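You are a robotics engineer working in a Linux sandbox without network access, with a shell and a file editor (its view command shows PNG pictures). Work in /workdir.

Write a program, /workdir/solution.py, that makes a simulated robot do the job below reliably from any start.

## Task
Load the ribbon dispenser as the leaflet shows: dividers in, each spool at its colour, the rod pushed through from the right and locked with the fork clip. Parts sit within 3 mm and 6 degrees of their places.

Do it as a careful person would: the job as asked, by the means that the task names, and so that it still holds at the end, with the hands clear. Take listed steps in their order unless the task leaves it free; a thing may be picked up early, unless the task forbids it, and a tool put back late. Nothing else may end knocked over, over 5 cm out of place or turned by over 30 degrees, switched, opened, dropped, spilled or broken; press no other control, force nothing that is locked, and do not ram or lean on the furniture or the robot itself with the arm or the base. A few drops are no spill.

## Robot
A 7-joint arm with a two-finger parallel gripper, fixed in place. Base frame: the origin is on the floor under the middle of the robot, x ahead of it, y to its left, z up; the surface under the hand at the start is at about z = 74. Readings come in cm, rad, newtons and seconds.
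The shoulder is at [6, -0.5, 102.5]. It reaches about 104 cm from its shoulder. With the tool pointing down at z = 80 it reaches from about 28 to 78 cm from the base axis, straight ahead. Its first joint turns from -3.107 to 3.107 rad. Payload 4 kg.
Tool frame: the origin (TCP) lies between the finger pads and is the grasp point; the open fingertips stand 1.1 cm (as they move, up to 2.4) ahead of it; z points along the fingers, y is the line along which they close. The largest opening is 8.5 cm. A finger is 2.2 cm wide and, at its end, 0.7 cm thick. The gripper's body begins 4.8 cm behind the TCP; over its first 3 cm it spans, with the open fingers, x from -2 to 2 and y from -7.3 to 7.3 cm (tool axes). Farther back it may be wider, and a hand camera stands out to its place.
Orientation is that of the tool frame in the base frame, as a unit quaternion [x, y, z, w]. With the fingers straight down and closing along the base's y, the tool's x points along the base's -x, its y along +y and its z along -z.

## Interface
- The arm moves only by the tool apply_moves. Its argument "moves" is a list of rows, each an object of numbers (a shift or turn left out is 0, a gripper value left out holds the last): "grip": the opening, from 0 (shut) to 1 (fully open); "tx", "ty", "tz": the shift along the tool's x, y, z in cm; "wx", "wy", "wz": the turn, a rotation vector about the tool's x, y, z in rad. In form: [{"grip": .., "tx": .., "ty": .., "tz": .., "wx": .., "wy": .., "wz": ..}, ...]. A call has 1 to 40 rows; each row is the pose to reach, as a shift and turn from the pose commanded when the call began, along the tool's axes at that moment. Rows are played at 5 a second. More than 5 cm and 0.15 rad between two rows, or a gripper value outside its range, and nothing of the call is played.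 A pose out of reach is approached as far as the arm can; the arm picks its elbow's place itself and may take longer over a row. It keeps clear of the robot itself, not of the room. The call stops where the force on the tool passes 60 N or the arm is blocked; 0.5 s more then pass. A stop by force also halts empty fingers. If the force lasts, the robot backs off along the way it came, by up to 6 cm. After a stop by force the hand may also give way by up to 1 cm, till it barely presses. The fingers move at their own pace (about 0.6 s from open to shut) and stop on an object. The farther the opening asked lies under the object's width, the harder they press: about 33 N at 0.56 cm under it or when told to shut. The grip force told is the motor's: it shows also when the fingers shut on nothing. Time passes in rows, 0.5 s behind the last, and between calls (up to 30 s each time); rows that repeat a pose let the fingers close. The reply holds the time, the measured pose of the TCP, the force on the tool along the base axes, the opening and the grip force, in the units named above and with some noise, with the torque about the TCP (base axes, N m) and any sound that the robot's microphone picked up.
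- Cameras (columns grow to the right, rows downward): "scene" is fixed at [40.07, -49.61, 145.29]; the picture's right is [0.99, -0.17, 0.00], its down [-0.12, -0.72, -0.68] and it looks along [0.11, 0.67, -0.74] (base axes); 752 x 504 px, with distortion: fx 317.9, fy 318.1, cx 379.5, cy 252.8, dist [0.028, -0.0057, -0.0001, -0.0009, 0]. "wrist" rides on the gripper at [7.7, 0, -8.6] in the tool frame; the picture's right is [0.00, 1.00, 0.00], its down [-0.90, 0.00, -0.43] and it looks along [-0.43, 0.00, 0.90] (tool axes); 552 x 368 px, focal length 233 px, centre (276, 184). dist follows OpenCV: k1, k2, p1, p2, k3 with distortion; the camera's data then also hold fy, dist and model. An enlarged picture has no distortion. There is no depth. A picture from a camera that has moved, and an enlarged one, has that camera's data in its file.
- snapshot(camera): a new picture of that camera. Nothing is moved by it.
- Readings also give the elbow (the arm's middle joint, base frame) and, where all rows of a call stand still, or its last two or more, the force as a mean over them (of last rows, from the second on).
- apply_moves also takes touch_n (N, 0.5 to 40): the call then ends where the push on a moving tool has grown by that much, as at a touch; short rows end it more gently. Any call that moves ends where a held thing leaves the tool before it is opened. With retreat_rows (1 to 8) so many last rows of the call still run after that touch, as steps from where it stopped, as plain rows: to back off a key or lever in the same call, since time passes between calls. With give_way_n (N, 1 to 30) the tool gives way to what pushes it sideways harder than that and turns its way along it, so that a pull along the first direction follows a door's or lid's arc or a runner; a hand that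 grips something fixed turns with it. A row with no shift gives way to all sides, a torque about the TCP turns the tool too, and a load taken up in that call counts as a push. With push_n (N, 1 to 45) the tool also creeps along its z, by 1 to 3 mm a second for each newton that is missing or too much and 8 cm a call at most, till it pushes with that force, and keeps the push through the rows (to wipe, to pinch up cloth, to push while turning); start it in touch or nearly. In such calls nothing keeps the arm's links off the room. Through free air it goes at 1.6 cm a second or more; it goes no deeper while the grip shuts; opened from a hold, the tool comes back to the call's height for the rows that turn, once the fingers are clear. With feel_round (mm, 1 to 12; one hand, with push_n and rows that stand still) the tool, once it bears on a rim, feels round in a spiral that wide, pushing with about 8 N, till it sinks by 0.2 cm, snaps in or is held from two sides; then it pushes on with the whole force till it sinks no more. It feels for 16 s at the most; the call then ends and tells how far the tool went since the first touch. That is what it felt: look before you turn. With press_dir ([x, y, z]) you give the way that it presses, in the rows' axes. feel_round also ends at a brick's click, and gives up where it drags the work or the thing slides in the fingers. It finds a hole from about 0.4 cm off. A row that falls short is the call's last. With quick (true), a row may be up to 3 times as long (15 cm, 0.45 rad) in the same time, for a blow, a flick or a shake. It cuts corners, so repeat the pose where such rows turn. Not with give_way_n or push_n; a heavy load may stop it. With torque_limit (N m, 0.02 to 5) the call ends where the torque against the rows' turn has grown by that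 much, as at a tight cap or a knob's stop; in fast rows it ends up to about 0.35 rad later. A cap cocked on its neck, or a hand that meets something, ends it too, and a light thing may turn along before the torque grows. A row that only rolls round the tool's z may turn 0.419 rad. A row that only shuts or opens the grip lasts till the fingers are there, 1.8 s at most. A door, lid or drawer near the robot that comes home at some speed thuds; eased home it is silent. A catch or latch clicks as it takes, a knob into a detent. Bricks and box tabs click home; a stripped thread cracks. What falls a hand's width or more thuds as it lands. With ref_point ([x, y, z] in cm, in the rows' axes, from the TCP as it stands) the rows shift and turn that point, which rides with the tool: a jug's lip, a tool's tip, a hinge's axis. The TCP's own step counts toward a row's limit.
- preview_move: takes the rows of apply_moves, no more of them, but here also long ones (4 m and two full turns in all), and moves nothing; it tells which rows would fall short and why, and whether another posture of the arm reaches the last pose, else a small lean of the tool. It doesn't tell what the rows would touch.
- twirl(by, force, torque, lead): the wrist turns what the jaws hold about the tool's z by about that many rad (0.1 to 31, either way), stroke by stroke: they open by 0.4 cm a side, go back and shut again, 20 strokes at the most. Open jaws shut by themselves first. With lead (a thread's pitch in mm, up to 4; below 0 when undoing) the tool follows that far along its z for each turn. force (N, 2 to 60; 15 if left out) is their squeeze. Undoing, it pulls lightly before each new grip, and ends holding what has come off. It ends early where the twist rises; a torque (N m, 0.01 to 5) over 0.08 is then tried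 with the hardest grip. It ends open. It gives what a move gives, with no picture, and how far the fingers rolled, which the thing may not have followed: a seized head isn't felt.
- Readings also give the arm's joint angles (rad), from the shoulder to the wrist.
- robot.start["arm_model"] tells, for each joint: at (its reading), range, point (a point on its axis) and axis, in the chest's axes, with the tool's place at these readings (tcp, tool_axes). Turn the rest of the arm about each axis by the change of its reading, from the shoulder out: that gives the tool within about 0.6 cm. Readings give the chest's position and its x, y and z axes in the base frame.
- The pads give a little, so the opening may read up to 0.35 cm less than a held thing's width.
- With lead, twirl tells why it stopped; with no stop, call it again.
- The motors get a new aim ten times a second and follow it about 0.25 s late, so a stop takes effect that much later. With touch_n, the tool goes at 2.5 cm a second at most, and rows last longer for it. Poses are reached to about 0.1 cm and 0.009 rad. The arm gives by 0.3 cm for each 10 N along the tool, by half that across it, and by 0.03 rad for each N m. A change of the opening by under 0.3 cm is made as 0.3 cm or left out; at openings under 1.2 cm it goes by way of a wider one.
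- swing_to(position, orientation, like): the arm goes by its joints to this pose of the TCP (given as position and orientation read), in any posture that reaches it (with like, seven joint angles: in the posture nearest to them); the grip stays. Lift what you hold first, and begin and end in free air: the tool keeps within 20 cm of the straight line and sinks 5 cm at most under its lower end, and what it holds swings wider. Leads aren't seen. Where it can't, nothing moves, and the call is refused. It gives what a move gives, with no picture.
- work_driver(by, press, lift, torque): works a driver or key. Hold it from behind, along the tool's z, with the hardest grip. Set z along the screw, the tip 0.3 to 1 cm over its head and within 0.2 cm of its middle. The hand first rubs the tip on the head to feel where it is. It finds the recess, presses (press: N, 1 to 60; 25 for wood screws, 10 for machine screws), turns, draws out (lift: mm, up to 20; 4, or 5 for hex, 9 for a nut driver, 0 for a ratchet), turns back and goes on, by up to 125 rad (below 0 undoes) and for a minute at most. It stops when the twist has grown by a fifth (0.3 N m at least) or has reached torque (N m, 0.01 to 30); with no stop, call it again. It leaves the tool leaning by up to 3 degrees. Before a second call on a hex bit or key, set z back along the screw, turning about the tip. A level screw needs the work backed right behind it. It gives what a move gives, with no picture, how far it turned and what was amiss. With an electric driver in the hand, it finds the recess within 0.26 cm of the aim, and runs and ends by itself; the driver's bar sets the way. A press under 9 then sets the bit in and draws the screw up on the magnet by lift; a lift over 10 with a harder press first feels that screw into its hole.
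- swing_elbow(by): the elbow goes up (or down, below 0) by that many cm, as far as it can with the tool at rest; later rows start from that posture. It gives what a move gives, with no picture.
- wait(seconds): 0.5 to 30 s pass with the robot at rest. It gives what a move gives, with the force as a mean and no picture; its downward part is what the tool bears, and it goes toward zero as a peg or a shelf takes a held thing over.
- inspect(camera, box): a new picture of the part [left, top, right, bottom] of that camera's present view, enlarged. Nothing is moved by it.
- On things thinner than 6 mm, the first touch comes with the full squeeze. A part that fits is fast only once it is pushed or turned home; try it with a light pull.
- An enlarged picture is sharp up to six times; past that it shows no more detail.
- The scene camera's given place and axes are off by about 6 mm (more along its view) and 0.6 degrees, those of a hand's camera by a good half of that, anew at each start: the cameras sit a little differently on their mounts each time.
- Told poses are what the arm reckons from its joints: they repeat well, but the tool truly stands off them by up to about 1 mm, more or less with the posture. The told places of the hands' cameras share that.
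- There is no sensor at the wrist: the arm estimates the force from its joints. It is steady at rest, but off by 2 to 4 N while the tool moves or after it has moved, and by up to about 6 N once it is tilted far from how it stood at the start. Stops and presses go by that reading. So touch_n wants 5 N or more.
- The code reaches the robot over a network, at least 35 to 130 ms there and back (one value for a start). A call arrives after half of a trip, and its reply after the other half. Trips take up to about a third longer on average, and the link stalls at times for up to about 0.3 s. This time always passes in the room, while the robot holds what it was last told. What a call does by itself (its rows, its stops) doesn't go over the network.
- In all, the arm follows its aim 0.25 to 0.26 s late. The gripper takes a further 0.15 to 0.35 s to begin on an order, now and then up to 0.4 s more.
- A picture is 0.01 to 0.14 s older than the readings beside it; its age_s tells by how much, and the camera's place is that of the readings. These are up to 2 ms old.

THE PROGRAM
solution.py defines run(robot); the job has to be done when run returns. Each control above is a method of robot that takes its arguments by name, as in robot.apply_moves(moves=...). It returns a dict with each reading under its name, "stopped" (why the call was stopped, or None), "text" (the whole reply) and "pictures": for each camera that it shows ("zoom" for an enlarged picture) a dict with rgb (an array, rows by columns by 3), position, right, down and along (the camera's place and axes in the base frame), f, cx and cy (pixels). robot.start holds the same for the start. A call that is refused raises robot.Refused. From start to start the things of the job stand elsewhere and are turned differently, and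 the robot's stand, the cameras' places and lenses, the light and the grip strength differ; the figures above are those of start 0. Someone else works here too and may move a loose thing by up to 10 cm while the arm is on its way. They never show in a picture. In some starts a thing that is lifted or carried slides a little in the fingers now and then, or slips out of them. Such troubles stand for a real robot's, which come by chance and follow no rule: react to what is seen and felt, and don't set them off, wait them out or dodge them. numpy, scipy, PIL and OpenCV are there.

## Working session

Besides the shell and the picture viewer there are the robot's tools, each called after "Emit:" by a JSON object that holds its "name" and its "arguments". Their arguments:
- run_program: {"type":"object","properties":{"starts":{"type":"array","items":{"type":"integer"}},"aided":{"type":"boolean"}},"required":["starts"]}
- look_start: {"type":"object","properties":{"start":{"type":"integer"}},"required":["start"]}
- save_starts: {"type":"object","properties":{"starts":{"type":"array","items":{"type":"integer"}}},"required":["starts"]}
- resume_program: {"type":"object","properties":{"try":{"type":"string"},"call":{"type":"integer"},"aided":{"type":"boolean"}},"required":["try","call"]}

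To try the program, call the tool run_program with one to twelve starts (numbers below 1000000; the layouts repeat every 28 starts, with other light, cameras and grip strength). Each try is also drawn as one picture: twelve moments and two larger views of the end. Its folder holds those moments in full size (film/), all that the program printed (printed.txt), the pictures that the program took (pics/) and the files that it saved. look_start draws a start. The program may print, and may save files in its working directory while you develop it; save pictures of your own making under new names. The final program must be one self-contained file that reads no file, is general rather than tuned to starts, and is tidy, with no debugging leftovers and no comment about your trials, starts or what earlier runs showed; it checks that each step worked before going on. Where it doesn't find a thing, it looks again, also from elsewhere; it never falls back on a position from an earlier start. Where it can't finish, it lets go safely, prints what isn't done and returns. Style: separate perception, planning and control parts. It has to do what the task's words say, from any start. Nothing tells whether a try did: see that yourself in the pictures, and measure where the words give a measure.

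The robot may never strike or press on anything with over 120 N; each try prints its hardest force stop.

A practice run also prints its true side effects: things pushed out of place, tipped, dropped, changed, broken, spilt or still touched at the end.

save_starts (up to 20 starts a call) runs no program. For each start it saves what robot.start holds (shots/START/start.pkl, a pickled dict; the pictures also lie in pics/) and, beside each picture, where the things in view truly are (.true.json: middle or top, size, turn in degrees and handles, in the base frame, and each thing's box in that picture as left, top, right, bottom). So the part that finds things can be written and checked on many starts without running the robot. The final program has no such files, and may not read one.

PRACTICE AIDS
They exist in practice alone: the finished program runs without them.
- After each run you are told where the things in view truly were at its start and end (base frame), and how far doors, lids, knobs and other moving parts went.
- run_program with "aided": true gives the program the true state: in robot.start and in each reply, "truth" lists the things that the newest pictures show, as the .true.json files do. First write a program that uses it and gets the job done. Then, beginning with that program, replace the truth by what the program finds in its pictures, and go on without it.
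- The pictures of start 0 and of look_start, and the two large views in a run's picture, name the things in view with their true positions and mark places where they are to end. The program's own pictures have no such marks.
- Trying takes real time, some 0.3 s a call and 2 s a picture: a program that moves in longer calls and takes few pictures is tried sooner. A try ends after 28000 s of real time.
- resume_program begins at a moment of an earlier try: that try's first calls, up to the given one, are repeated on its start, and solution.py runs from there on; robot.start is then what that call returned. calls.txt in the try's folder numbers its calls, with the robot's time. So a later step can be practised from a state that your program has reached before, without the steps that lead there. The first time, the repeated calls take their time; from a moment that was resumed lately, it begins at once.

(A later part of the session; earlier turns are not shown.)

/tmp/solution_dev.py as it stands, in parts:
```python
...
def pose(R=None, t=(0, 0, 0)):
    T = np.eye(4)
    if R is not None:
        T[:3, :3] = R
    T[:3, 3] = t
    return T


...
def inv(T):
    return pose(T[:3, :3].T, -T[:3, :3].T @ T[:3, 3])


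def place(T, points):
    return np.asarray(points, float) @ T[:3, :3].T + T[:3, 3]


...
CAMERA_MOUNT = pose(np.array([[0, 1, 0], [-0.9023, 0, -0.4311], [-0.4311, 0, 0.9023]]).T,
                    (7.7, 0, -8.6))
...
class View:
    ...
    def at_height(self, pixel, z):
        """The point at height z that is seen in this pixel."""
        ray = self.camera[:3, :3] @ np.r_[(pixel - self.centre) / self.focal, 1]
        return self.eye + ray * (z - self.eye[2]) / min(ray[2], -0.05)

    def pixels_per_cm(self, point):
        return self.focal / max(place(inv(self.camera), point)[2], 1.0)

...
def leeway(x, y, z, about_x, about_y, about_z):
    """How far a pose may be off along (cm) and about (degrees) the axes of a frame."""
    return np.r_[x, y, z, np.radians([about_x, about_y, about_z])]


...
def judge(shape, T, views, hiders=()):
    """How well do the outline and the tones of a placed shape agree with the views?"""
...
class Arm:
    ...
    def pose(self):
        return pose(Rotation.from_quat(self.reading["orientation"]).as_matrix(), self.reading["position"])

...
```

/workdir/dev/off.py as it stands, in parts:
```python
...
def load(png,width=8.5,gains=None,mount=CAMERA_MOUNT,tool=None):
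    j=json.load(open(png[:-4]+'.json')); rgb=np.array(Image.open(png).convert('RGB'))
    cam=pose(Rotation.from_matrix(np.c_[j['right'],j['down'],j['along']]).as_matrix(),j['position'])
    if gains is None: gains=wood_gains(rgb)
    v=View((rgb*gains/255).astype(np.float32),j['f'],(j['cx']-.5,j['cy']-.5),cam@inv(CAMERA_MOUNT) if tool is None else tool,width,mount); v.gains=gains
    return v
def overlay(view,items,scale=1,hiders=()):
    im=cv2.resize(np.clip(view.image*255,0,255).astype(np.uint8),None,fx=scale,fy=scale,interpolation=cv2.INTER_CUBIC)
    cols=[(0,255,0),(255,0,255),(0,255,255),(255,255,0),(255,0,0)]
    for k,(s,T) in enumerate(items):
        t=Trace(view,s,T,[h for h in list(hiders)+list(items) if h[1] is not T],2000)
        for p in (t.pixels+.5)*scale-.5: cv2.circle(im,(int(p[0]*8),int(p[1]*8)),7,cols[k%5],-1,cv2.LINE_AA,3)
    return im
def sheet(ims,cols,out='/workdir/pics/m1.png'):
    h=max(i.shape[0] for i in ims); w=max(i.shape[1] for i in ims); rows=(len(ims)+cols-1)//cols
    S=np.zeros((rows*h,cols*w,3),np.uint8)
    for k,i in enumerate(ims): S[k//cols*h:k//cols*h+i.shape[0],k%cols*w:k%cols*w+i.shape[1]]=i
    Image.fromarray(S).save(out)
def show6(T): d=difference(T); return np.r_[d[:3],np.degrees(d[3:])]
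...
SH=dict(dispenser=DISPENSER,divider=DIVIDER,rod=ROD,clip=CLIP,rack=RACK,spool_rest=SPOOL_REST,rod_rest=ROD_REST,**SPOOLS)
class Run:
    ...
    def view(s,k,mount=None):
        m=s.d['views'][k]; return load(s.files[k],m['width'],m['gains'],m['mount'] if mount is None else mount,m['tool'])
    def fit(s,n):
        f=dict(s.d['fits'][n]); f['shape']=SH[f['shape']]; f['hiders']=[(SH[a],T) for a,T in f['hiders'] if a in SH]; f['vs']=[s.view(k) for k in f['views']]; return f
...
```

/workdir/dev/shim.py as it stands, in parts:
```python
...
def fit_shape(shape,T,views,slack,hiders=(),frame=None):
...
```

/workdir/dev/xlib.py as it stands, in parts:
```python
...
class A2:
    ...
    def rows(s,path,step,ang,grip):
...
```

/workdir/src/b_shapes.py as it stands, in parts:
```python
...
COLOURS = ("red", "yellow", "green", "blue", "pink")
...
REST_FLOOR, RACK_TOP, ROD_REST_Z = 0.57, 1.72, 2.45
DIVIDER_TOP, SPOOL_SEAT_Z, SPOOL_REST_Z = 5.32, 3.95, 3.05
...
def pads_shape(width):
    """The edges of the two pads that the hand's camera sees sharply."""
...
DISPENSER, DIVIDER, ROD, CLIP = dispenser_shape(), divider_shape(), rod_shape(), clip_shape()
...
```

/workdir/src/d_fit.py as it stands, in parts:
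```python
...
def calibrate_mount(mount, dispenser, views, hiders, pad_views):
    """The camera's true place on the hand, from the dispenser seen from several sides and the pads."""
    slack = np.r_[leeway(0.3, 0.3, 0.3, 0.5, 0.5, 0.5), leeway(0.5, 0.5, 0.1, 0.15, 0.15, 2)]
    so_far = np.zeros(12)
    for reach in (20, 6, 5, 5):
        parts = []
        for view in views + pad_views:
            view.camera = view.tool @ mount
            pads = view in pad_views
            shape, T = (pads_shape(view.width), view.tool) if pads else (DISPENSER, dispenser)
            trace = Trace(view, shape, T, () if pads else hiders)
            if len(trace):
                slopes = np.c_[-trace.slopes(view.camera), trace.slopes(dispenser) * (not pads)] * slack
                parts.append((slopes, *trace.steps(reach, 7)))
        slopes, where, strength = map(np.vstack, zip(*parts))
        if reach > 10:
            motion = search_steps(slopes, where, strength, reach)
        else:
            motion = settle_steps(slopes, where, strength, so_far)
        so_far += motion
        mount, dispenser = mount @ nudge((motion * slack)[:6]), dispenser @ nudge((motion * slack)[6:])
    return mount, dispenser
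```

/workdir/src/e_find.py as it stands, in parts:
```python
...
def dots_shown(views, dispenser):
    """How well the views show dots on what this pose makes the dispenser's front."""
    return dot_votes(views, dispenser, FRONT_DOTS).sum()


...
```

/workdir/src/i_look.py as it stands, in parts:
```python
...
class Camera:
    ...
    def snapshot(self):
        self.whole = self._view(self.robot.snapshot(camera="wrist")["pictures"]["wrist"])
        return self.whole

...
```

```bash
cd /workdir && cat > /tmp/t.py <<'E'
exec(open('/workdir/dev/off.py').read())
ims=[]
for name,ns in (('018_start33',(73,238,300,398,450,498,543)),('018_start27',(218,446))):
    R=Run(name)
    for n in ns:
        f=R.fit(n); v=f['vs'][-1]
        j=judge(f['shape'],f['pose'],[v],f['hiders']); print(name,n,'%.2f %.2f %.2f'%(j.edges,j.tones,j.seen), ['%.2f'%judge(f['shape'],f['pose'],[u],f['hiders']).edges for u in f['vs']], v.pixels_per_cm(f['pose'][:3,3]))
        ims.append(overlay(v,[(f['shape'],f['pose'])],1,f['hiders']))
sheet(ims,3)
E
python3 /tmp/t.py; grep -n "def is_convincing" -A8 src/e_find.py
```

```text
018_start33 73 0.31 1.00 1.00 ['0.42', '0.61', '0.31'] 28.11649225051301
018_start33 238 0.29 1.00 1.00 ['0.66', '0.68', '0.29'] 27.866161207812393
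018_start33 300 0.26 0.99 1.00 ['0.48', '0.67', '0.26'] 28.06061133205409
018_start33 398 0.39 0.90 1.00 ['0.72', '0.77', '0.39'] 36.01850146502954
018_start33 450 0.37 0.82 1.00 ['0.58', '0.66', '0.37'] 35.992147473628236
018_start33 498 0.32 0.92 1.00 ['0.77', '0.75', '0.32'] 25.4481171075773
018_start33 543 0.19 0.93 0.92 ['0.57', '0.63', '0.19'] 35.5722180245689
018_start27 218 0.33 0.98 1.00 ['0.44', '0.57', '0.33'] 25.49154103277116
018_start27 446 0.35 0.96 0.99 ['0.52', '0.63', '0.35'] 36.776206010083094
21:def is_convincing(part, fit):
22-    edges, tones = LEAST_EDGES_AND_TONES[part.kind]
23-    return fit.edges > edges and fit.tones > tones
24-
25-
26-def grounded(shape, fit, views, hiders):
27-    """The fit of a part that lies on the table, whose height is known better than the views tell it."""
28-    height = place(fit.pose, shape.corners)[:, 2].min() - TABLE_Z
29-    if height > 0.25:
```

View /workdir/pics/m1.png

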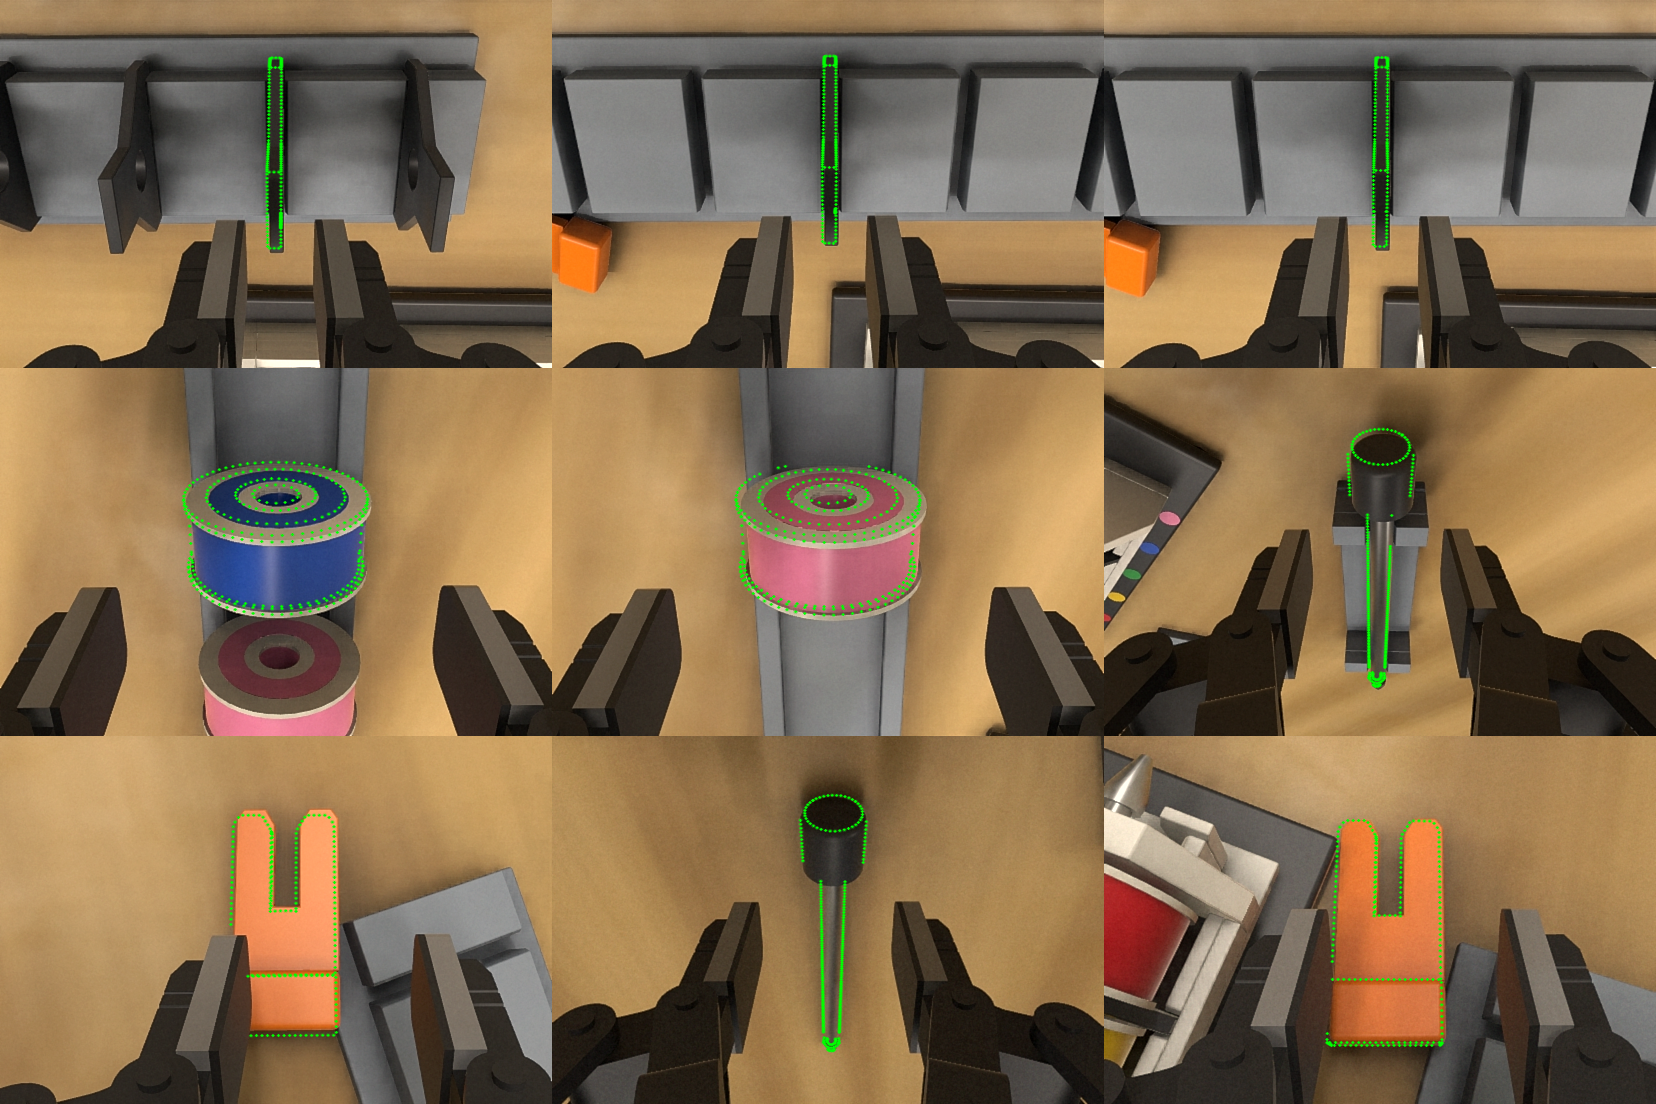

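```bash
cd /workdir && cat > /tmp/t.py <<'E'
exec(open('/workdir/dev/off.py').read())
for d in sorted(glob.glob('runs/01[5-8]_*')):
    if not os.path.exists(d+'/dev.pkl'): continue
    D=pickle.load(open(d+'/dev.pkl','rb')); L=open(d+'/log.txt').read().split('\n')
    out={}
    for l in L:
        m=re.match(r'\s+find_seated (divider|rod|\w+ spool) #(\d+) \[(\S+) (\S+) (\S+) .* e(\S+)',l)
        if m and float(m.group(6))>0.5:
            k=m.group(1).split()[-1]; z=float(m.group(5))-74-{'divider':REST_FLOOR,'spool':SPOOL_REST_Z,'rod':ROD_REST_Z}[k]
            if abs(z)<0.6: out.setdefault('far '+k,[]).append(z)
    prev=''
    for l in L:
        m=re.match(r'\s+fit#(\d+) measure (\w+) \[',l)
        if m and prev.startswith('pick'):
            f=D['fits'][int(m.group(1))]; k=m.group(2); k='spool' if k in COLOURS else k
            if k!='clip':
                z=f['pose'][2,3]-74-{'divider':REST_FLOOR,'spool':SPOOL_REST_Z,'rod':ROD_REST_Z}[k]
                if abs(z)<0.6: out.setdefault('near '+k,[]).append(z)
        prev=l
    if len(D['views'])>20: print(d[5:],' '.join('%s %.2f'%(k,np.median(v)) for k,v in sorted(out.items())),'| mount',show6(inv(CAMERA_MOUNT)@D['views'][-1]['mount']), 'f %.0f'%load(sorted(glob.glob(d+'/pics/000_wrist.png'))[0]).focal if glob.glob(d+'/pics/000_wrist.png') else '')
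E
python3 /tmp/t.py; grep -n "def vantage" -A22 src/g_plan.py; grep -n "def ring_of_vantages" -A10 src/g_plan.py
```

```text
015_start0  | mount [ 0.  0.  0. -0.  0.  0.] f 233
015_start2 far divider -0.12 far rod 0.02 far spool -0.18 near divider 0.06 near rod 0.13 near spool -0.06 | mount [-0.26 -0.21 -0.33  0.28 -0.24  0.12] f 233
015_start5 far divider -0.16 far rod -0.12 far spool -0.24 near divider 0.05 near rod 0.04 near spool -0.08 | mount [ 0.04  0.18 -0.04 -0.03  0.45 -0.01] f 233
015_start7 far divider -0.15 far rod -0.23 far spool -0.26 near divider -0.02 near rod -0.09 near spool -0.09 | mount [-0.11 -0.03 -0.35 -0.05  0.06 -0.18] f 233
016_start20 far divider -0.10 far rod 0.13 far spool 0.08 near divider 0.03 near rod 0.12 near spool 0.06 | mount [-0.04 -0.03  0.34 -0.02  0.06 -0.08] f 233
016_start26 far divider -0.06 far rod 0.11 far spool -0.14 near divider 0.11 near rod -0.02 near spool 0.01 | mount [0.22 0.14 0.26 0.2  0.26 0.14] f 233
016_start27 far divider -0.25 far rod -0.27 far spool -0.30 near divider -0.01 near rod -0.04 near spool -0.10 | mount [ 0.09  0.3  -0.01  0.2   0.09  0.06] f 233
016_start5 far divider -0.14 far rod -0.11 far spool -0.20 near divider 0.05 near rod 0.04 near spool -0.09 | mount [ 0.04  0.18 -0.06 -0.03  0.37 -0.07] f 233
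018_start12 far divider -0.23 far rod -0.22 far spool -0.24 near divider -0.23 near rod -0.27 near spool -0.23 | mount [ 0.11  0.23 -0.02  0.36 -0.15  0.1 ] f 233
018_start18 far divider -0.16 far rod -0.18 far spool -0.19 near divider -0.23 near rod 0.01 near spool -0.20 | mount [-0.17  0.32 -0.31  0.03  0.11 -0.06] f 233
018_start27 far divider -0.19 far rod -0.23 far spool -0.30 near divider -0.21 near rod -0.31 near spool -0.22 | mount [ 0.12  0.3  -0.04  0.15 -0.03  0.15] f 233
018_start33 far divider -0.33 far rod -0.43 far spool -0.39 near divider -0.33 near rod -0.29 near spool -0.30 | mount [ 0.01  0.2  -0.12 -0.19 -0.   -0.06] f 233
87:def vantage(point, distance, floor, load=None, like=None, aside=0.0):
88-    """A tool pose from which the camera sees a point just above the fingertips."""
89-    sight = CAMERA_MOUNT @ turn(EX, 7) @ shift(aside, 0, distance)
90-    outward = turn(EZ, heading(point - SHOULDER))
91-    options = [(0.0, like)] if like is not None else []
92-    options += [(0.5 + abs(tilt - 18) / 40, outward @ turn(EY, -tilt) @ HAND_DOWN) for tilt in range(-12, 43, 6)]
93-    poses = []
94-    for cost, R in options:
95-        T = pose(R[:3, :3], point - R[:3, :3] @ sight[:3, 3])
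96-        T = raised(T, max(floor - lowest(T, load), 0))
97-        poses.append((cost + 0.6 * strain(T), T))
98-    cost, T = min(poses, key=lambda option: option[0])
99-    if cost == np.inf:
100-        raise Setback("no place to look from")
101-    return T
102-
103-
104-@dataclass(eq=False)
105-class Grasp:
106-    tool: np.ndarray  # in the part's frame
107-    width: float
108-    opening: float
109-    cost: float
80:def ring_of_vantages(point, floor):
81-    """Tool poses from which the camera sees a point from three sides."""
82-    outward = turn(EZ, heading(point - SHOULDER))
83-    return [vantage(point, 21, floor, like=outward @ turn(EY, -tilt) @ turn(EZ, twist) @ HAND_DOWN)
84-            for tilt, twist in ((8, 85), (25, 0), (8, -85))]
85-
86-
87-def vantage(point, distance, floor, load=None, like=None, aside=0.0):
88-    """A tool pose from which the camera sees a point just above the fingertips."""
89-    sight = CAMERA_MOUNT @ turn(EX, 7) @ shift(aside, 0, distance)
90-    outward = turn(EZ, heading(point - SHOULDER))
```

```bash
cd /workdir && cat > /tmp/t.py <<'E'
exec(open('/workdir/dev/off.py').read())
R=Run('018_start33')
for k in list(range(2,24)):
    j=json.load(open(R.files[k][:-4]+'.json')); m=R.d['views'][k]
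    cam=pose(Rotation.from_matrix(np.c_[j['right'],j['down'],j['along']]).as_matrix(),j['position'])
    print(k,os.path.basename(R.files[k]),show6(inv(m['tool']@CAMERA_MOUNT)@cam),j.get('age_s'),'%.1f'%j['f'],m['tool'][:3,3])
print(j)
E
python3 /tmp/t.py
```

```text
2 009_zoom.png [ 0.1   0.09  0.06  0.14 -0.08  0.06] 0.032 286.5 [60.37 -9.26 88.12]
3 011_zoom.png [ 0.07 -0.06  0.05  0.03 -0.04  0.03] 0.029 372.2 [56.4  -7.65 86.87]
4 014_zoom.png [-0.06 -0.09  0.02 -0.05  0.05 -0.03] 0.026 293.1 [60.65 -7.24 88.18]
5 015_wrist.png [-0.06 -0.09  0.02 -0.05  0.05 -0.05] 0.04 233.2 [60.65 -7.24 88.18]
6 017_zoom.png [ 0.1  -0.05  0.05  0.05 -0.07  0.04] 0.019 444.7 [69.41 -5.58 90.55]
7 020_zoom.png [ 0.12 -0.03  0.01  0.06 -0.05  0.  ] 0.026 445.3 [68.8   9.39 90.59]
8 022_zoom.png [ 0.11 -0.03  0.07  0.09 -0.16 -0.02] 0.02 393.1 [45.92  1.27 90.65]
9 025_zoom.png [ 0.08 -0.03  0.05  0.05 -0.09 -0.05] 0.034 392.4 [42.47 15.94 90.63]
10 027_zoom.png [ 0.01 -0.06  0.04  0.06 -0.    0.03] 0.043 389.7 [ 40.54 -22.    90.6 ]
11 030_zoom.png [ 0.09 -0.05  0.02  0.1  -0.1  -0.08] 0.02 390.4 [46.05 -8.04 90.64]
12 032_zoom.png [ 0.1  -0.03  0.03  0.04 -0.11 -0.01] 0.019 726.5 [65.87  5.49 90.62]
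13 034_zoom.png [ 0.11 -0.05  0.04 -0.06 -0.09  0.06] 0.036 728.1 [62.49 20.14 90.62]
14 037_zoom.png [ 0.1  -0.05  0.04  0.13  0.   -0.07] 0.027 550.5 [68.64 -7.27 84.06]
15 039_zoom.png [ 0.12 -0.01  0.04  0.1  -0.12  0.04] 0.027 553.7 [68.93  3.75 84.13]
16 041_zoom.png [ 0.07 -0.03  0.01  0.12 -0.09  0.04] 0.041 558.7 [73.17 -2.51 83.9 ]
17 045_wrist.png [ 0.08 -0.03  0.05 -0.02 -0.14  0.05] 0.013 233.2 [ 58.22  18.04 109.09]
18 048_wrist.png [ 0.05 -0.05  0.02  0.03 -0.12 -0.03] 0.038 233.2 [ 44.76 -18.05 109.7 ]
19 051_zoom.png [ 0.07 -0.08  0.03  0.07 -0.1  -0.07] 0.029 378.4 [ 56.62 -15.37  90.62]
20 053_zoom.png [ 0.06 -0.05  0.04  0.06 -0.08 -0.04] 0.029 385.8 [58.76 -0.47 90.67]
21 055_zoom.png [ 0.08 -0.01  0.05  0.11 -0.05  0.07] 0.04 446.7 [68.88 -5.71 90.6 ]
22 058_zoom.png [ 0.09 -0.03  0.05  0.12 -0.06 -0.01] 0.017 447.1 [68.22  9.42 90.63]
23 060_zoom.png [ 0.1  -0.04  0.01  0.11 -0.08 -0.04] 0.035 392.9 [45.92  1.28 90.62]
{'position': [50.51, 2.25, 101.17], 'right': [0.232, -0.9727, -0.0029], 'down': [-0.9646, -0.2305, 0.1278], 'along': [-0.125, -0.0269, -0.9918], 'f': 392.9, 'cx': 409.1, 'cy': 242.0, 'age_s': 0.035}
```

```bash
cd /workdir && cat > /tmp/t.py <<'E'
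exec(open('/workdir/dev/off.py').read())
for name in ('018_start33','018_start27','018_start12'):
    R=Run(name); L=open(R.dir+'/log.txt').read().split('\n'); prev=''; cnt=0
    for l in L:
        m=re.match(r'\s+fit#(\d+) measure (\w+) \[',l)
        if m and prev.startswith('pick') and m.group(2) in COLOURS and cnt<4:
            cnt+=1
            f=R.fit(int(m.group(1))); T=f['pose']
            s=''
            fs=[fit_shape(f['shape'],T,[v],leeway(.5,.5,1.5,0,0,0),f['hiders']) for v in f['vs']]
            T0=T.copy(); T0[2,3]=77.05
            f0=[fit_shape(f['shape'],T0,[v],leeway(.5,.5,0,0,0,0),f['hiders']) for v in f['vs']]
            b=f['vs'][1].eye-f['vs'][0].eye
            print(name,m.group(2),'stereo z %.2f'%T[2,3],'single z',['%.2f'%x.pose[2,3] for x in fs],'at true z: diff',f0[1].pose[:3,3]-f0[0].pose[:3,3],'base',b,'rot',show6(inv(f['vs'][0].camera)@f['vs'][1].camera)[3:])
        prev=l
E
python3 /tmp/t.py; grep -n -i "spool" all.txt | head -8 | cut -c1-250
```

```text
018_start33 red stereo z 76.71 single z ['76.78', '76.82'] at true z: diff [ 0.06  0.22 -0.  ] base [-1.36 10.88 -0.02] rot [ 0.14 -0.43 -0.15]
018_start33 red stereo z 76.71 single z ['76.79', '76.83'] at true z: diff [ 0.06  0.21 -0.  ] base [-1.4  10.96 -0.08] rot [-0.01  0.15 -0.07]
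018_start33 yellow stereo z 76.80 single z ['76.87', '76.89'] at true z: diff [-0.01  0.15  0.  ] base [-5.21  9.63 -0.02] rot [-0.14  0.04  0.13]
018_start33 green stereo z 76.77 single z ['76.84', '76.85'] at true z: diff [ 0.1   0.19 -0.  ] base [-0.12 11.    0.08] rot [-0.    0.07  0.15]
018_start27 red stereo z 76.88 single z ['76.96', '76.97'] at true z: diff [-0.02  0.11 -0.  ] base [-3.92 10.49  0.59] rot [ 5.78  0.2  -0.26]
018_start27 yellow stereo z 76.83 single z ['76.97', '77.01'] at true z: diff [-0.09  0.12  0.  ] base [-5.86  9.47  0.06] rot [ 0. -0.  0.]
018_start27 green stereo z 76.78 single z ['76.97', '76.96'] at true z: diff [ 0.01  0.18 -0.  ] base [-0.96 10.98  0.05] rot [ 0.   -0.08 -0.14]
018_start27 blue stereo z 76.84 single z ['76.96', '76.97'] at true z: diff [-0.07  0.11  0.  ] base [-4.59  9.83  0.02] rot [-0.1  -0.14 -0.02]
018_start12 red stereo z 76.77 single z ['76.94', '76.92'] at true z: diff [0.02 0.17 0.  ] base [ 3.72 10.49  0.12] rot [-0.07  0.27 -0.03]
018_start12 yellow stereo z 76.83 single z ['76.92', '76.95'] at true z: diff [-0.03  0.14  0.  ] base [-0.31 10.96  0.09] rot [-0.11 -0.04  0.11]
018_start12 green stereo z 76.77 single z ['76.92', '76.91'] at true z: diff [ 0.04  0.16 -0.  ] base [ 3.25 10.61  0.67] rot [ 5.89 -0.21 -0.02]
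018_start12 blue stereo z 76.84 single z ['76.99', '76.99'] at true z: diff [0.02 0.14 0.  ] base [ 1.02 11.06  0.04] rot [-0.01  0.04 -0.11]
3:     red ribbon spool [51.3, 0.6, 77.1] [4.9, 4.9, 2.2] 164.0 90 [74.6, 79.5]
4:     yellow ribbon spool [55.7, 16.1, 77.1] [4.9, 4.9, 2.2] 164.0 90 [74.6, 79.5]
5:     green ribbon spool [49.9, -4.6, 77.1] [4.9, 4.9, 2.2] 164.0 90 [74.6, 79.5]
6:     blue ribbon spool [54.3, 10.9, 77.1] [4.9, 4.9, 2.2] 164.0 90 [74.6, 79.5]
7:     pink ribbon spool [52.8, 5.8, 77.1] [4.9, 4.9, 2.2] 164.0 90 [74.6, 79.5]
14:     spool rest [52.8, 5.8, 74.6] [27.0, 5.2, 1.2] -106.0 0 [74.0, 75.2]
17:     red ribbon spool [46.4, 1.4, 77.1] [4.9, 4.9, 2.2] -169.0 90 [74.6, 79.5]
18:     yellow ribbon spool [43.2, 17.3, 77.1] [4.9, 4.9, 2.2] -169.0 90 [74.6, 79.5]
```

```bash
cd /workdir && cat > /tmp/t.py <<'E'
exec(open('/workdir/dev/off.py').read())
for name,last in (('018_start33',190),('018_start12',80),('018_start27',76)):
    R=Run(name); rows=[]
    seen=set()
    for n,f in enumerate(R.d['fits']):
        if f['shape'] not in ('dispenser',) or max(f['views'])>last or f.get('edges',1)<0.5: continue
        for k in f['views']:
            if k in seen or k<6: continue
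            seen.add(k); v=R.view(k); T=f['pose'].copy(); T[2,3]=74
            if v.eye[2]>108: continue
            g=fit_shape(DISPENSER,T,[v],leeway(.3,.3,0,0,0,1),[(SH[a],U) for a,U in f['hiders'] if a in SH])
            if g.edges<0.55: continue
            look=v.at_height(v.size/2,76)
            p=place(inv(v.camera),look)
            prev=[j for j in range(k-1,-1,-1) if np.linalg.norm((R.d['views'][j]['tool']-v.tool)[:3,3])>1][0]
            rows.append((g.pose[:3,3],v.camera[:3,0],p[0],(v.tool-R.d['views'][prev]['tool'])[:3,3],k,v.eye))
    m=np.median([r[0] for r in rows],0)
    A=[];b=[]
    for p,right,off,mv,k,eye in rows:
        if abs(right[1])<0.7: continue
        A.append([1,-off*right[1]/10,np.tanh(mv[1]/2)]); b.append((p-m)[1])
    A,b=np.array(A),np.array(b); x=np.linalg.lstsq(A,b,rcond=None)[0]
    print(name,len(b),'const, per 10cm eye-offset, per direction',x,'rms %.3f -> %.3f'%(b.std(),(A@x-b).std()),'corr %.2f'%np.corrcoef(A[:,1],A[:,2])[0,1])
E
python3 /tmp/t.py
```

```text
018_start33 19 const, per 10cm eye-offset, per direction [-0.02  0.13 -0.01] rms 0.110 -> 0.026 corr 0.63
018_start12 10 const, per 10cm eye-offset, per direction [-0.02  0.07 -0.01] rms 0.032 -> 0.020 corr 0.27
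018_start27 12 const, per 10cm eye-offset, per direction [ 0.02  0.07 -0.02] rms 0.038 -> 0.021 corr -0.02
```

```bash
cd /workdir && cat > /tmp/t.py <<'E'
exec(open('/workdir/dev/off.py').read())
src=open('src/d_fit.py').read()
for name in ('018_start33','018_start12','018_start27','018_start18','016_start20','016_start26','015_start2','015_start7'):
    R=Run(name); L=open(R.dir+'/log.txt').read()
    ns=[int(x) for x in re.findall(r'fit#(\d+) calibrate',L)][:2]
    fs=[R.fit(n) for n in ns]; f=max(fs,key=lambda f:dots_shown(f['vs'],f['pose']))
    pads=R.view(f['views'][-1]+1)
    out=name
    for label,pv,zs in (('pads',[pads],0.1),('nopads',[],0.1),('pads,z0',[pads],0.001),('nopads,z0',[],0.001)):
        exec(src.replace('leeway(0.5, 0.5, 0.1, 0.15, 0.15, 2)','leeway(0.5, 0.5, %g, 0.15, 0.15, 2)'%zs))
        T0=f['pose'].copy(); T0[2,3]=74
        m,T=calibrate_mount(CAMERA_MOUNT,T0,f['vs'],f['hiders'],pv)
        e=np.mean([judge(DISPENSER,T,[v],f['hiders']).edges for v in f['vs']]); ep=judge(pads_shape(pads.width),pads.tool,[pads]).edges
        out+='\n   %-10s %s z %.2f e %.2f'%(label,show6(inv(CAMERA_MOUNT)@m),T[2,3],e)
    print(out)
E
python3 /tmp/t.py
```

```text
018_start33
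   pads       [ 0.01  0.21 -0.15 -0.2   0.01 -0.07] z 73.89 e 0.80
   nopads     [-0.05  0.09 -0.16 -0.48  0.18 -0.15] z 73.89 e 0.80
   pads,z0    [-0.06  0.11 -0.26 -0.53  0.15  0.11] z 74.00 e 0.80
   nopads,z0  [-0.06  0.09 -0.26 -0.58  0.21 -0.19] z 74.00 e 0.79
018_start12
   pads       [ 0.11  0.23 -0.03  0.36 -0.15  0.1 ] z 74.01 e 0.75
   nopads     [ 0.09  0.03  0.   -0.11 -0.12  0.21] z 73.98 e 0.77
   pads,z0    [ 0.11  0.23 -0.01  0.36 -0.15  0.1 ] z 74.00 e 0.75
   nopads,z0  [ 0.09  0.05 -0.02 -0.08 -0.12  0.2 ] z 74.00 e 0.76
018_start27
   pads       [ 0.12  0.3  -0.04  0.15 -0.04  0.15] z 74.04 e 0.83
   nopads     [ 0.13  0.16 -0.01 -0.15 -0.04  0.1 ] z 74.00 e 0.84
   pads,z0    [ 0.12  0.28 -0.02  0.15 -0.02  0.14] z 74.00 e 0.83
   nopads,z0  [ 0.13  0.16 -0.01 -0.15 -0.04  0.1 ] z 74.00 e 0.84
018_start18
   pads       [-0.16  0.31 -0.33 -0.02  0.09 -0.04] z 73.99 e 0.78
   nopads     [-0.15  0.17 -0.33 -0.38  0.06 -0.  ] z 73.98 e 0.79
   pads,z0    [-0.16  0.32 -0.34 -0.02  0.08 -0.04] z 74.00 e 0.78
   nopads,z0  [-0.15  0.17 -0.34 -0.38  0.06 -0.  ] z 74.00 e 0.79
016_start20
   pads       [-0.03 -0.05  0.39 -0.04  0.02 -0.05] z 74.03 e 0.79
   nopads     [-0.02 -0.18  0.38 -0.39  0.    0.  ] z 74.05 e 0.81
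   pads,z0    [-0.   -0.12  0.43 -0.19 -0.07  0.07] z 74.00 e 0.80
   nopads,z0  [-0.02 -0.19  0.42 -0.39 -0.    0.01] z 74.00 e 0.81
016_start26
   pads       [0.22 0.15 0.26 0.24 0.26 0.14] z 74.07 e 0.84
   nopads     [0.23 0.13 0.28 0.21 0.25 0.05] z 74.05 e 0.84
   pads,z0    [0.21 0.13 0.31 0.24 0.28 0.12] z 74.00 e 0.83
   nopads,z0  [ 0.23  0.02  0.33 -0.04  0.24  0.06] z 74.00 e 0.84
015_start2
   pads       [-0.26 -0.21 -0.34  0.28 -0.24  0.11] z 74.02 e 0.82
   nopads     [-0.24 -0.35 -0.31 -0.07 -0.3   0.01] z 74.00 e 0.83
   pads,z0    [-0.26 -0.21 -0.32  0.28 -0.24  0.12] z 74.00 e 0.81
   nopads,z0  [-0.23 -0.35 -0.3  -0.07 -0.3   0.01] z 74.00 e 0.83
015_start7
   pads       [-0.1  -0.02 -0.39 -0.05  0.06 -0.17] z 74.03 e 0.80
   nopads     [-0.11 -0.16 -0.32 -0.37  0.07 -0.06] z 73.97 e 0.82
   pads,z0    [-0.11 -0.02 -0.36 -0.05  0.07 -0.18] z 74.00 e 0.80
   nopads,z0  [-0.11 -0.15 -0.35 -0.35  0.06 -0.06] z 74.00 e 0.82
```

```bash
cd /workdir && cat > solution.py <<'E'
def run(robot):
    robot.snapshot(camera="wrist")
    for box in ([20.3,60.2,250.3,213.5],[300.6,60.2,530.6,213.5],[160.4,10.2,390.4,163.5],[160,200,400,360],[40.5,100.5,160.5,180.5],[400.5,100.5,520.5,180.5]):
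        robot.inspect(camera="wrist", box=box)
    robot.snapshot(camera="wrist")
E
```

```text
(no output)
```

Emit:
{"name": "resume_program", "arguments": {"try": "018_start33", "call": 11}}

```text
start 33: the program ran to its end; ended at 26 s after 8 calls; force stops 0; side effects: none; picture: runs/019_start33/film.png
truly, at the start (base frame, cm): white ribbon dispenser middle [61.6, -8.4, 76.9], turned -90.0 degrees; red ribbon spool middle [49.4, 4.8, 77.1], turned -164.0 degrees; yellow ribbon spool middle [44.9, 20.3, 77.1], turned -164.0 degrees; green ribbon spool middle [50.9, -0.4, 77.1], turned -164.0 degrees; blue ribbon spool middle [46.4, 15.1, 77.1], turned -164.0 degrees; pink ribbon spool middle [47.9, 9.9, 77.1], turned -164.0 degrees; black divider middle [72.9, 6.7, 77.3], turned -88.0 degrees; black divider middle [73.0, 2.2, 77.3], turned -88.0 degrees; black divider middle [73.1, -2.3, 77.3], turned -88.0 degrees; black divider middle [73.3, -6.8, 77.3], turned -88.0 degrees; orange fork clip middle [68.6, 13.9, 74.8], turned -36.0 degrees; spindle rod middle [46.9, -17.0, 76.5], turned 38.0 degrees; spool rest middle [47.9, 9.9, 74.6], turned -74.0 degrees; rod rest middle [46.3, -16.1, 75.4], turned -52.0 degrees; divider rest middle [73.0, 2.2, 74.9], turned -88.0 degrees
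truly, at the end (base frame, cm): white ribbon dispenser middle [61.6, -8.4, 76.9], turned -90.0 degrees; red ribbon spool middle [49.4, 4.8, 77.1], turned -164.0 degrees; yellow ribbon spool middle [44.9, 20.3, 77.1], turned -164.0 degrees; green ribbon spool middle [50.9, -0.4, 77.1], turned -164.0 degrees; blue ribbon spool middle [46.4, 15.1, 77.1], turned -164.0 degrees; pink ribbon spool middle [47.9, 9.9, 77.1], turned -164.0 degrees; black divider middle [72.9, 6.7, 77.3], turned -88.0 degrees; black divider middle [73.0, 2.2, 77.3], turned -88.0 degrees; black divider middle [73.1, -2.3, 77.3], turned -88.0 degrees; black divider middle [73.3, -6.8, 77.3], turned -88.0 degrees; orange fork clip middle [68.6, 13.9, 74.8], turned -36.0 degrees; spindle rod middle [46.9, -17.0, 76.5], turned 38.0 degrees; divider rest middle [73.0, 2.2, 74.9], turned -88.0 degrees; rod rest middle [46.3, -16.1, 75.4], turned -52.0 degrees; spool rest middle [47.9, 9.9, 74.6], turned -74.0 degrees; leaflet middle [88.8, -5.9, 87.3], turned -91.0 degrees
```

```bash
cd /workdir && cat > /tmp/t.py <<'E'
exec(open('/workdir/dev/off.py').read())
fs=sorted(glob.glob('runs/019_start33/pics/*.png')); print(fs)
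S=[f for f in fs if 'wrist' in f][-1]; js=json.load(open(S[:-4]+'.json')); A=cv2.imread(S,0).astype(np.float32)
for f in [f for f in fs if 'zoom' in f][-6:]:
    j=json.load(open(f[:-4]+'.json')); B=cv2.imread(f,0).astype(np.float32); k=js['f']/j['f']
    B=cv2.GaussianBlur(B,(0,0),0.5/k)
    W=np.array([[k,0,js['cx']-.5-k*(j['cx']-.5)],[0,k,js['cy']-.5-k*(j['cy']-.5)]],np.float32)
    try:
        c,W2=cv2.findTransformECC(B,A,W.copy(),cv2.MOTION_AFFINE,(3,100,1e-6),None,3)
        c0=np.array([276,184,1]); print(f[-12:],'%.3f'%c,'centre shift px',W2@c0-W@c0,'scale',W2[0,0]/k,W2[1,1]/k,j['cx'],j['cy'],j['f'])
    except Exception as e: print(f,'fail')
E
python3 /tmp/t.py; grep -n "^pick\|find_seated\|find_loose\|look_over" runs/018_start33/log.txt | head -20 | cut -c1-140
```

```text
['runs/019_start33/pics/015_zoom.png', 'runs/019_start33/pics/016_wrist.png', 'runs/019_start33/pics/017_zoom.png', 'runs/019_start33/pics/018_zoom.png', 'runs/019_start33/pics/019_zoom.png', 'runs/019_start33/pics/020_zoom.png', 'runs/019_start33/pics/021_zoom.png', 'runs/019_start33/pics/022_zoom.png', 'runs/019_start33/pics/023_wrist.png']
017_zoom.png 0.990 centre shift px [ 0.19 -0.03] scale 0.99863243 0.99926955 613.7 297.2 559.7
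018_zoom.png 0.986 centre shift px [0.08 0.07] scale 1.0002049 0.99987996 -59.0 297.2 559.7
019_zoom.png 0.988 centre shift px [-0.01  0.04] scale 0.999996 0.99970645 277.4 417.2 559.7
020_zoom.png 0.996 centre shift px [-0.01  0.08] scale 1.0008165 1.0007416 266.8 -36.8 536.4
021_zoom.png 0.988 centre shift px [ 0.16 -0.03] scale 1.0030947 1.0011821 1083.3 384.1 1072.7
022_zoom.png 0.995 centre shift px [ 0.56 -0.12] scale 0.9825888 0.9913512 -572.7 384.1 1072.7
9:   fit#18 look_over rack [6, 7] d [-0.44 0.08 -0.14 | 0.0 0.0 0.1] e0.43 t0.88 s1.00
10:   find_seated divider #22 [73.30 -2.43 74.22 | -0.3 -0.2 2.1] e0.60 t0.96 s0.83
11:   find_seated divider #26 [73.49 -6.69 74.66 | -1.4 -0.3 2.4] e0.60 t0.96 s0.85
12:   find_seated divider #30 [72.85 6.58 74.21 | 0.0 -0.6 1.8] e0.56 t0.93 s0.81
13:   find_seated divider #34 [73.06 2.07 74.20 | -0.1 -0.9 1.7] e0.53 t0.94 s0.82
14:   fit#35 look_over rack [6, 7] d [0.01 -0.10 -0.13 | 0.0 0.0 0.0] e0.50 t0.96 s0.80
15:   fit#36 look_over spool_rest [8, 9] d [-0.49 0.43 -0.04 | 0.0 0.0 -0.2] e0.34 t0.41 s1.00
16:   find_seated red spool #40 [49.54 4.72 76.71 | 0.3 0.0 16.1] e0.76 t0.94 s1.00
17:   find_seated yellow spool #44 [44.80 20.22 76.59 | -1.0 -0.2 17.0] e0.69 t0.87 s1.00
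18:   find_seated green spool #48 [51.09 -0.46 76.70 | 0.3 0.0 17.0] e0.70 t0.94 s1.00
19:   find_seated blue spool #52 [46.35 15.01 76.65 | -0.9 -0.1 16.3] e0.77 t0.83 s1.00
20:   find_seated pink spool #56 [47.96 9.88 76.69 | -0.0 0.0 15.8] e0.69 t0.90 s1.00
21:   fit#57 look_over spool_rest [8, 9] d [-0.00 -0.04 -0.03 | 0.0 0.0 -0.0] e0.39 t0.94 s0.33
22:   fit#58 look_over rod_rest [10, 11] d [-0.60 0.41 -0.05 | 0.0 0.0 0.3] e0.47 t0.81 s1.00
23:   find_seated rod #61 [51.56 -22.91 76.05 | -0.7 -0.2 38.4] e0.72 t0.80 s1.00
24:   fit#62 look_over rod_rest [10, 11] d [-0.00 -0.01 -0.06 | 0.0 0.0 -0.2] e0.51 t0.95 s0.70
25:   find_loose clip #69 [68.30 12.48 74.83 | 83.7 -22.3 -2.4] e0.59 t0.97 s1.00
26:pick @28 t48 divider
36:   fit#90 look_over dispenser [19, 20] d [-0.45 0.01 -0.13 | 0.0 0.0 -0.0] e0.61 t0.83 s1.00
37:   fit#91 look_over dispenser [19, 20] d [-0.02 -0.01 -0.04 | 0.0 0.0 0.1] e0.63 t0.84 s1.00
```

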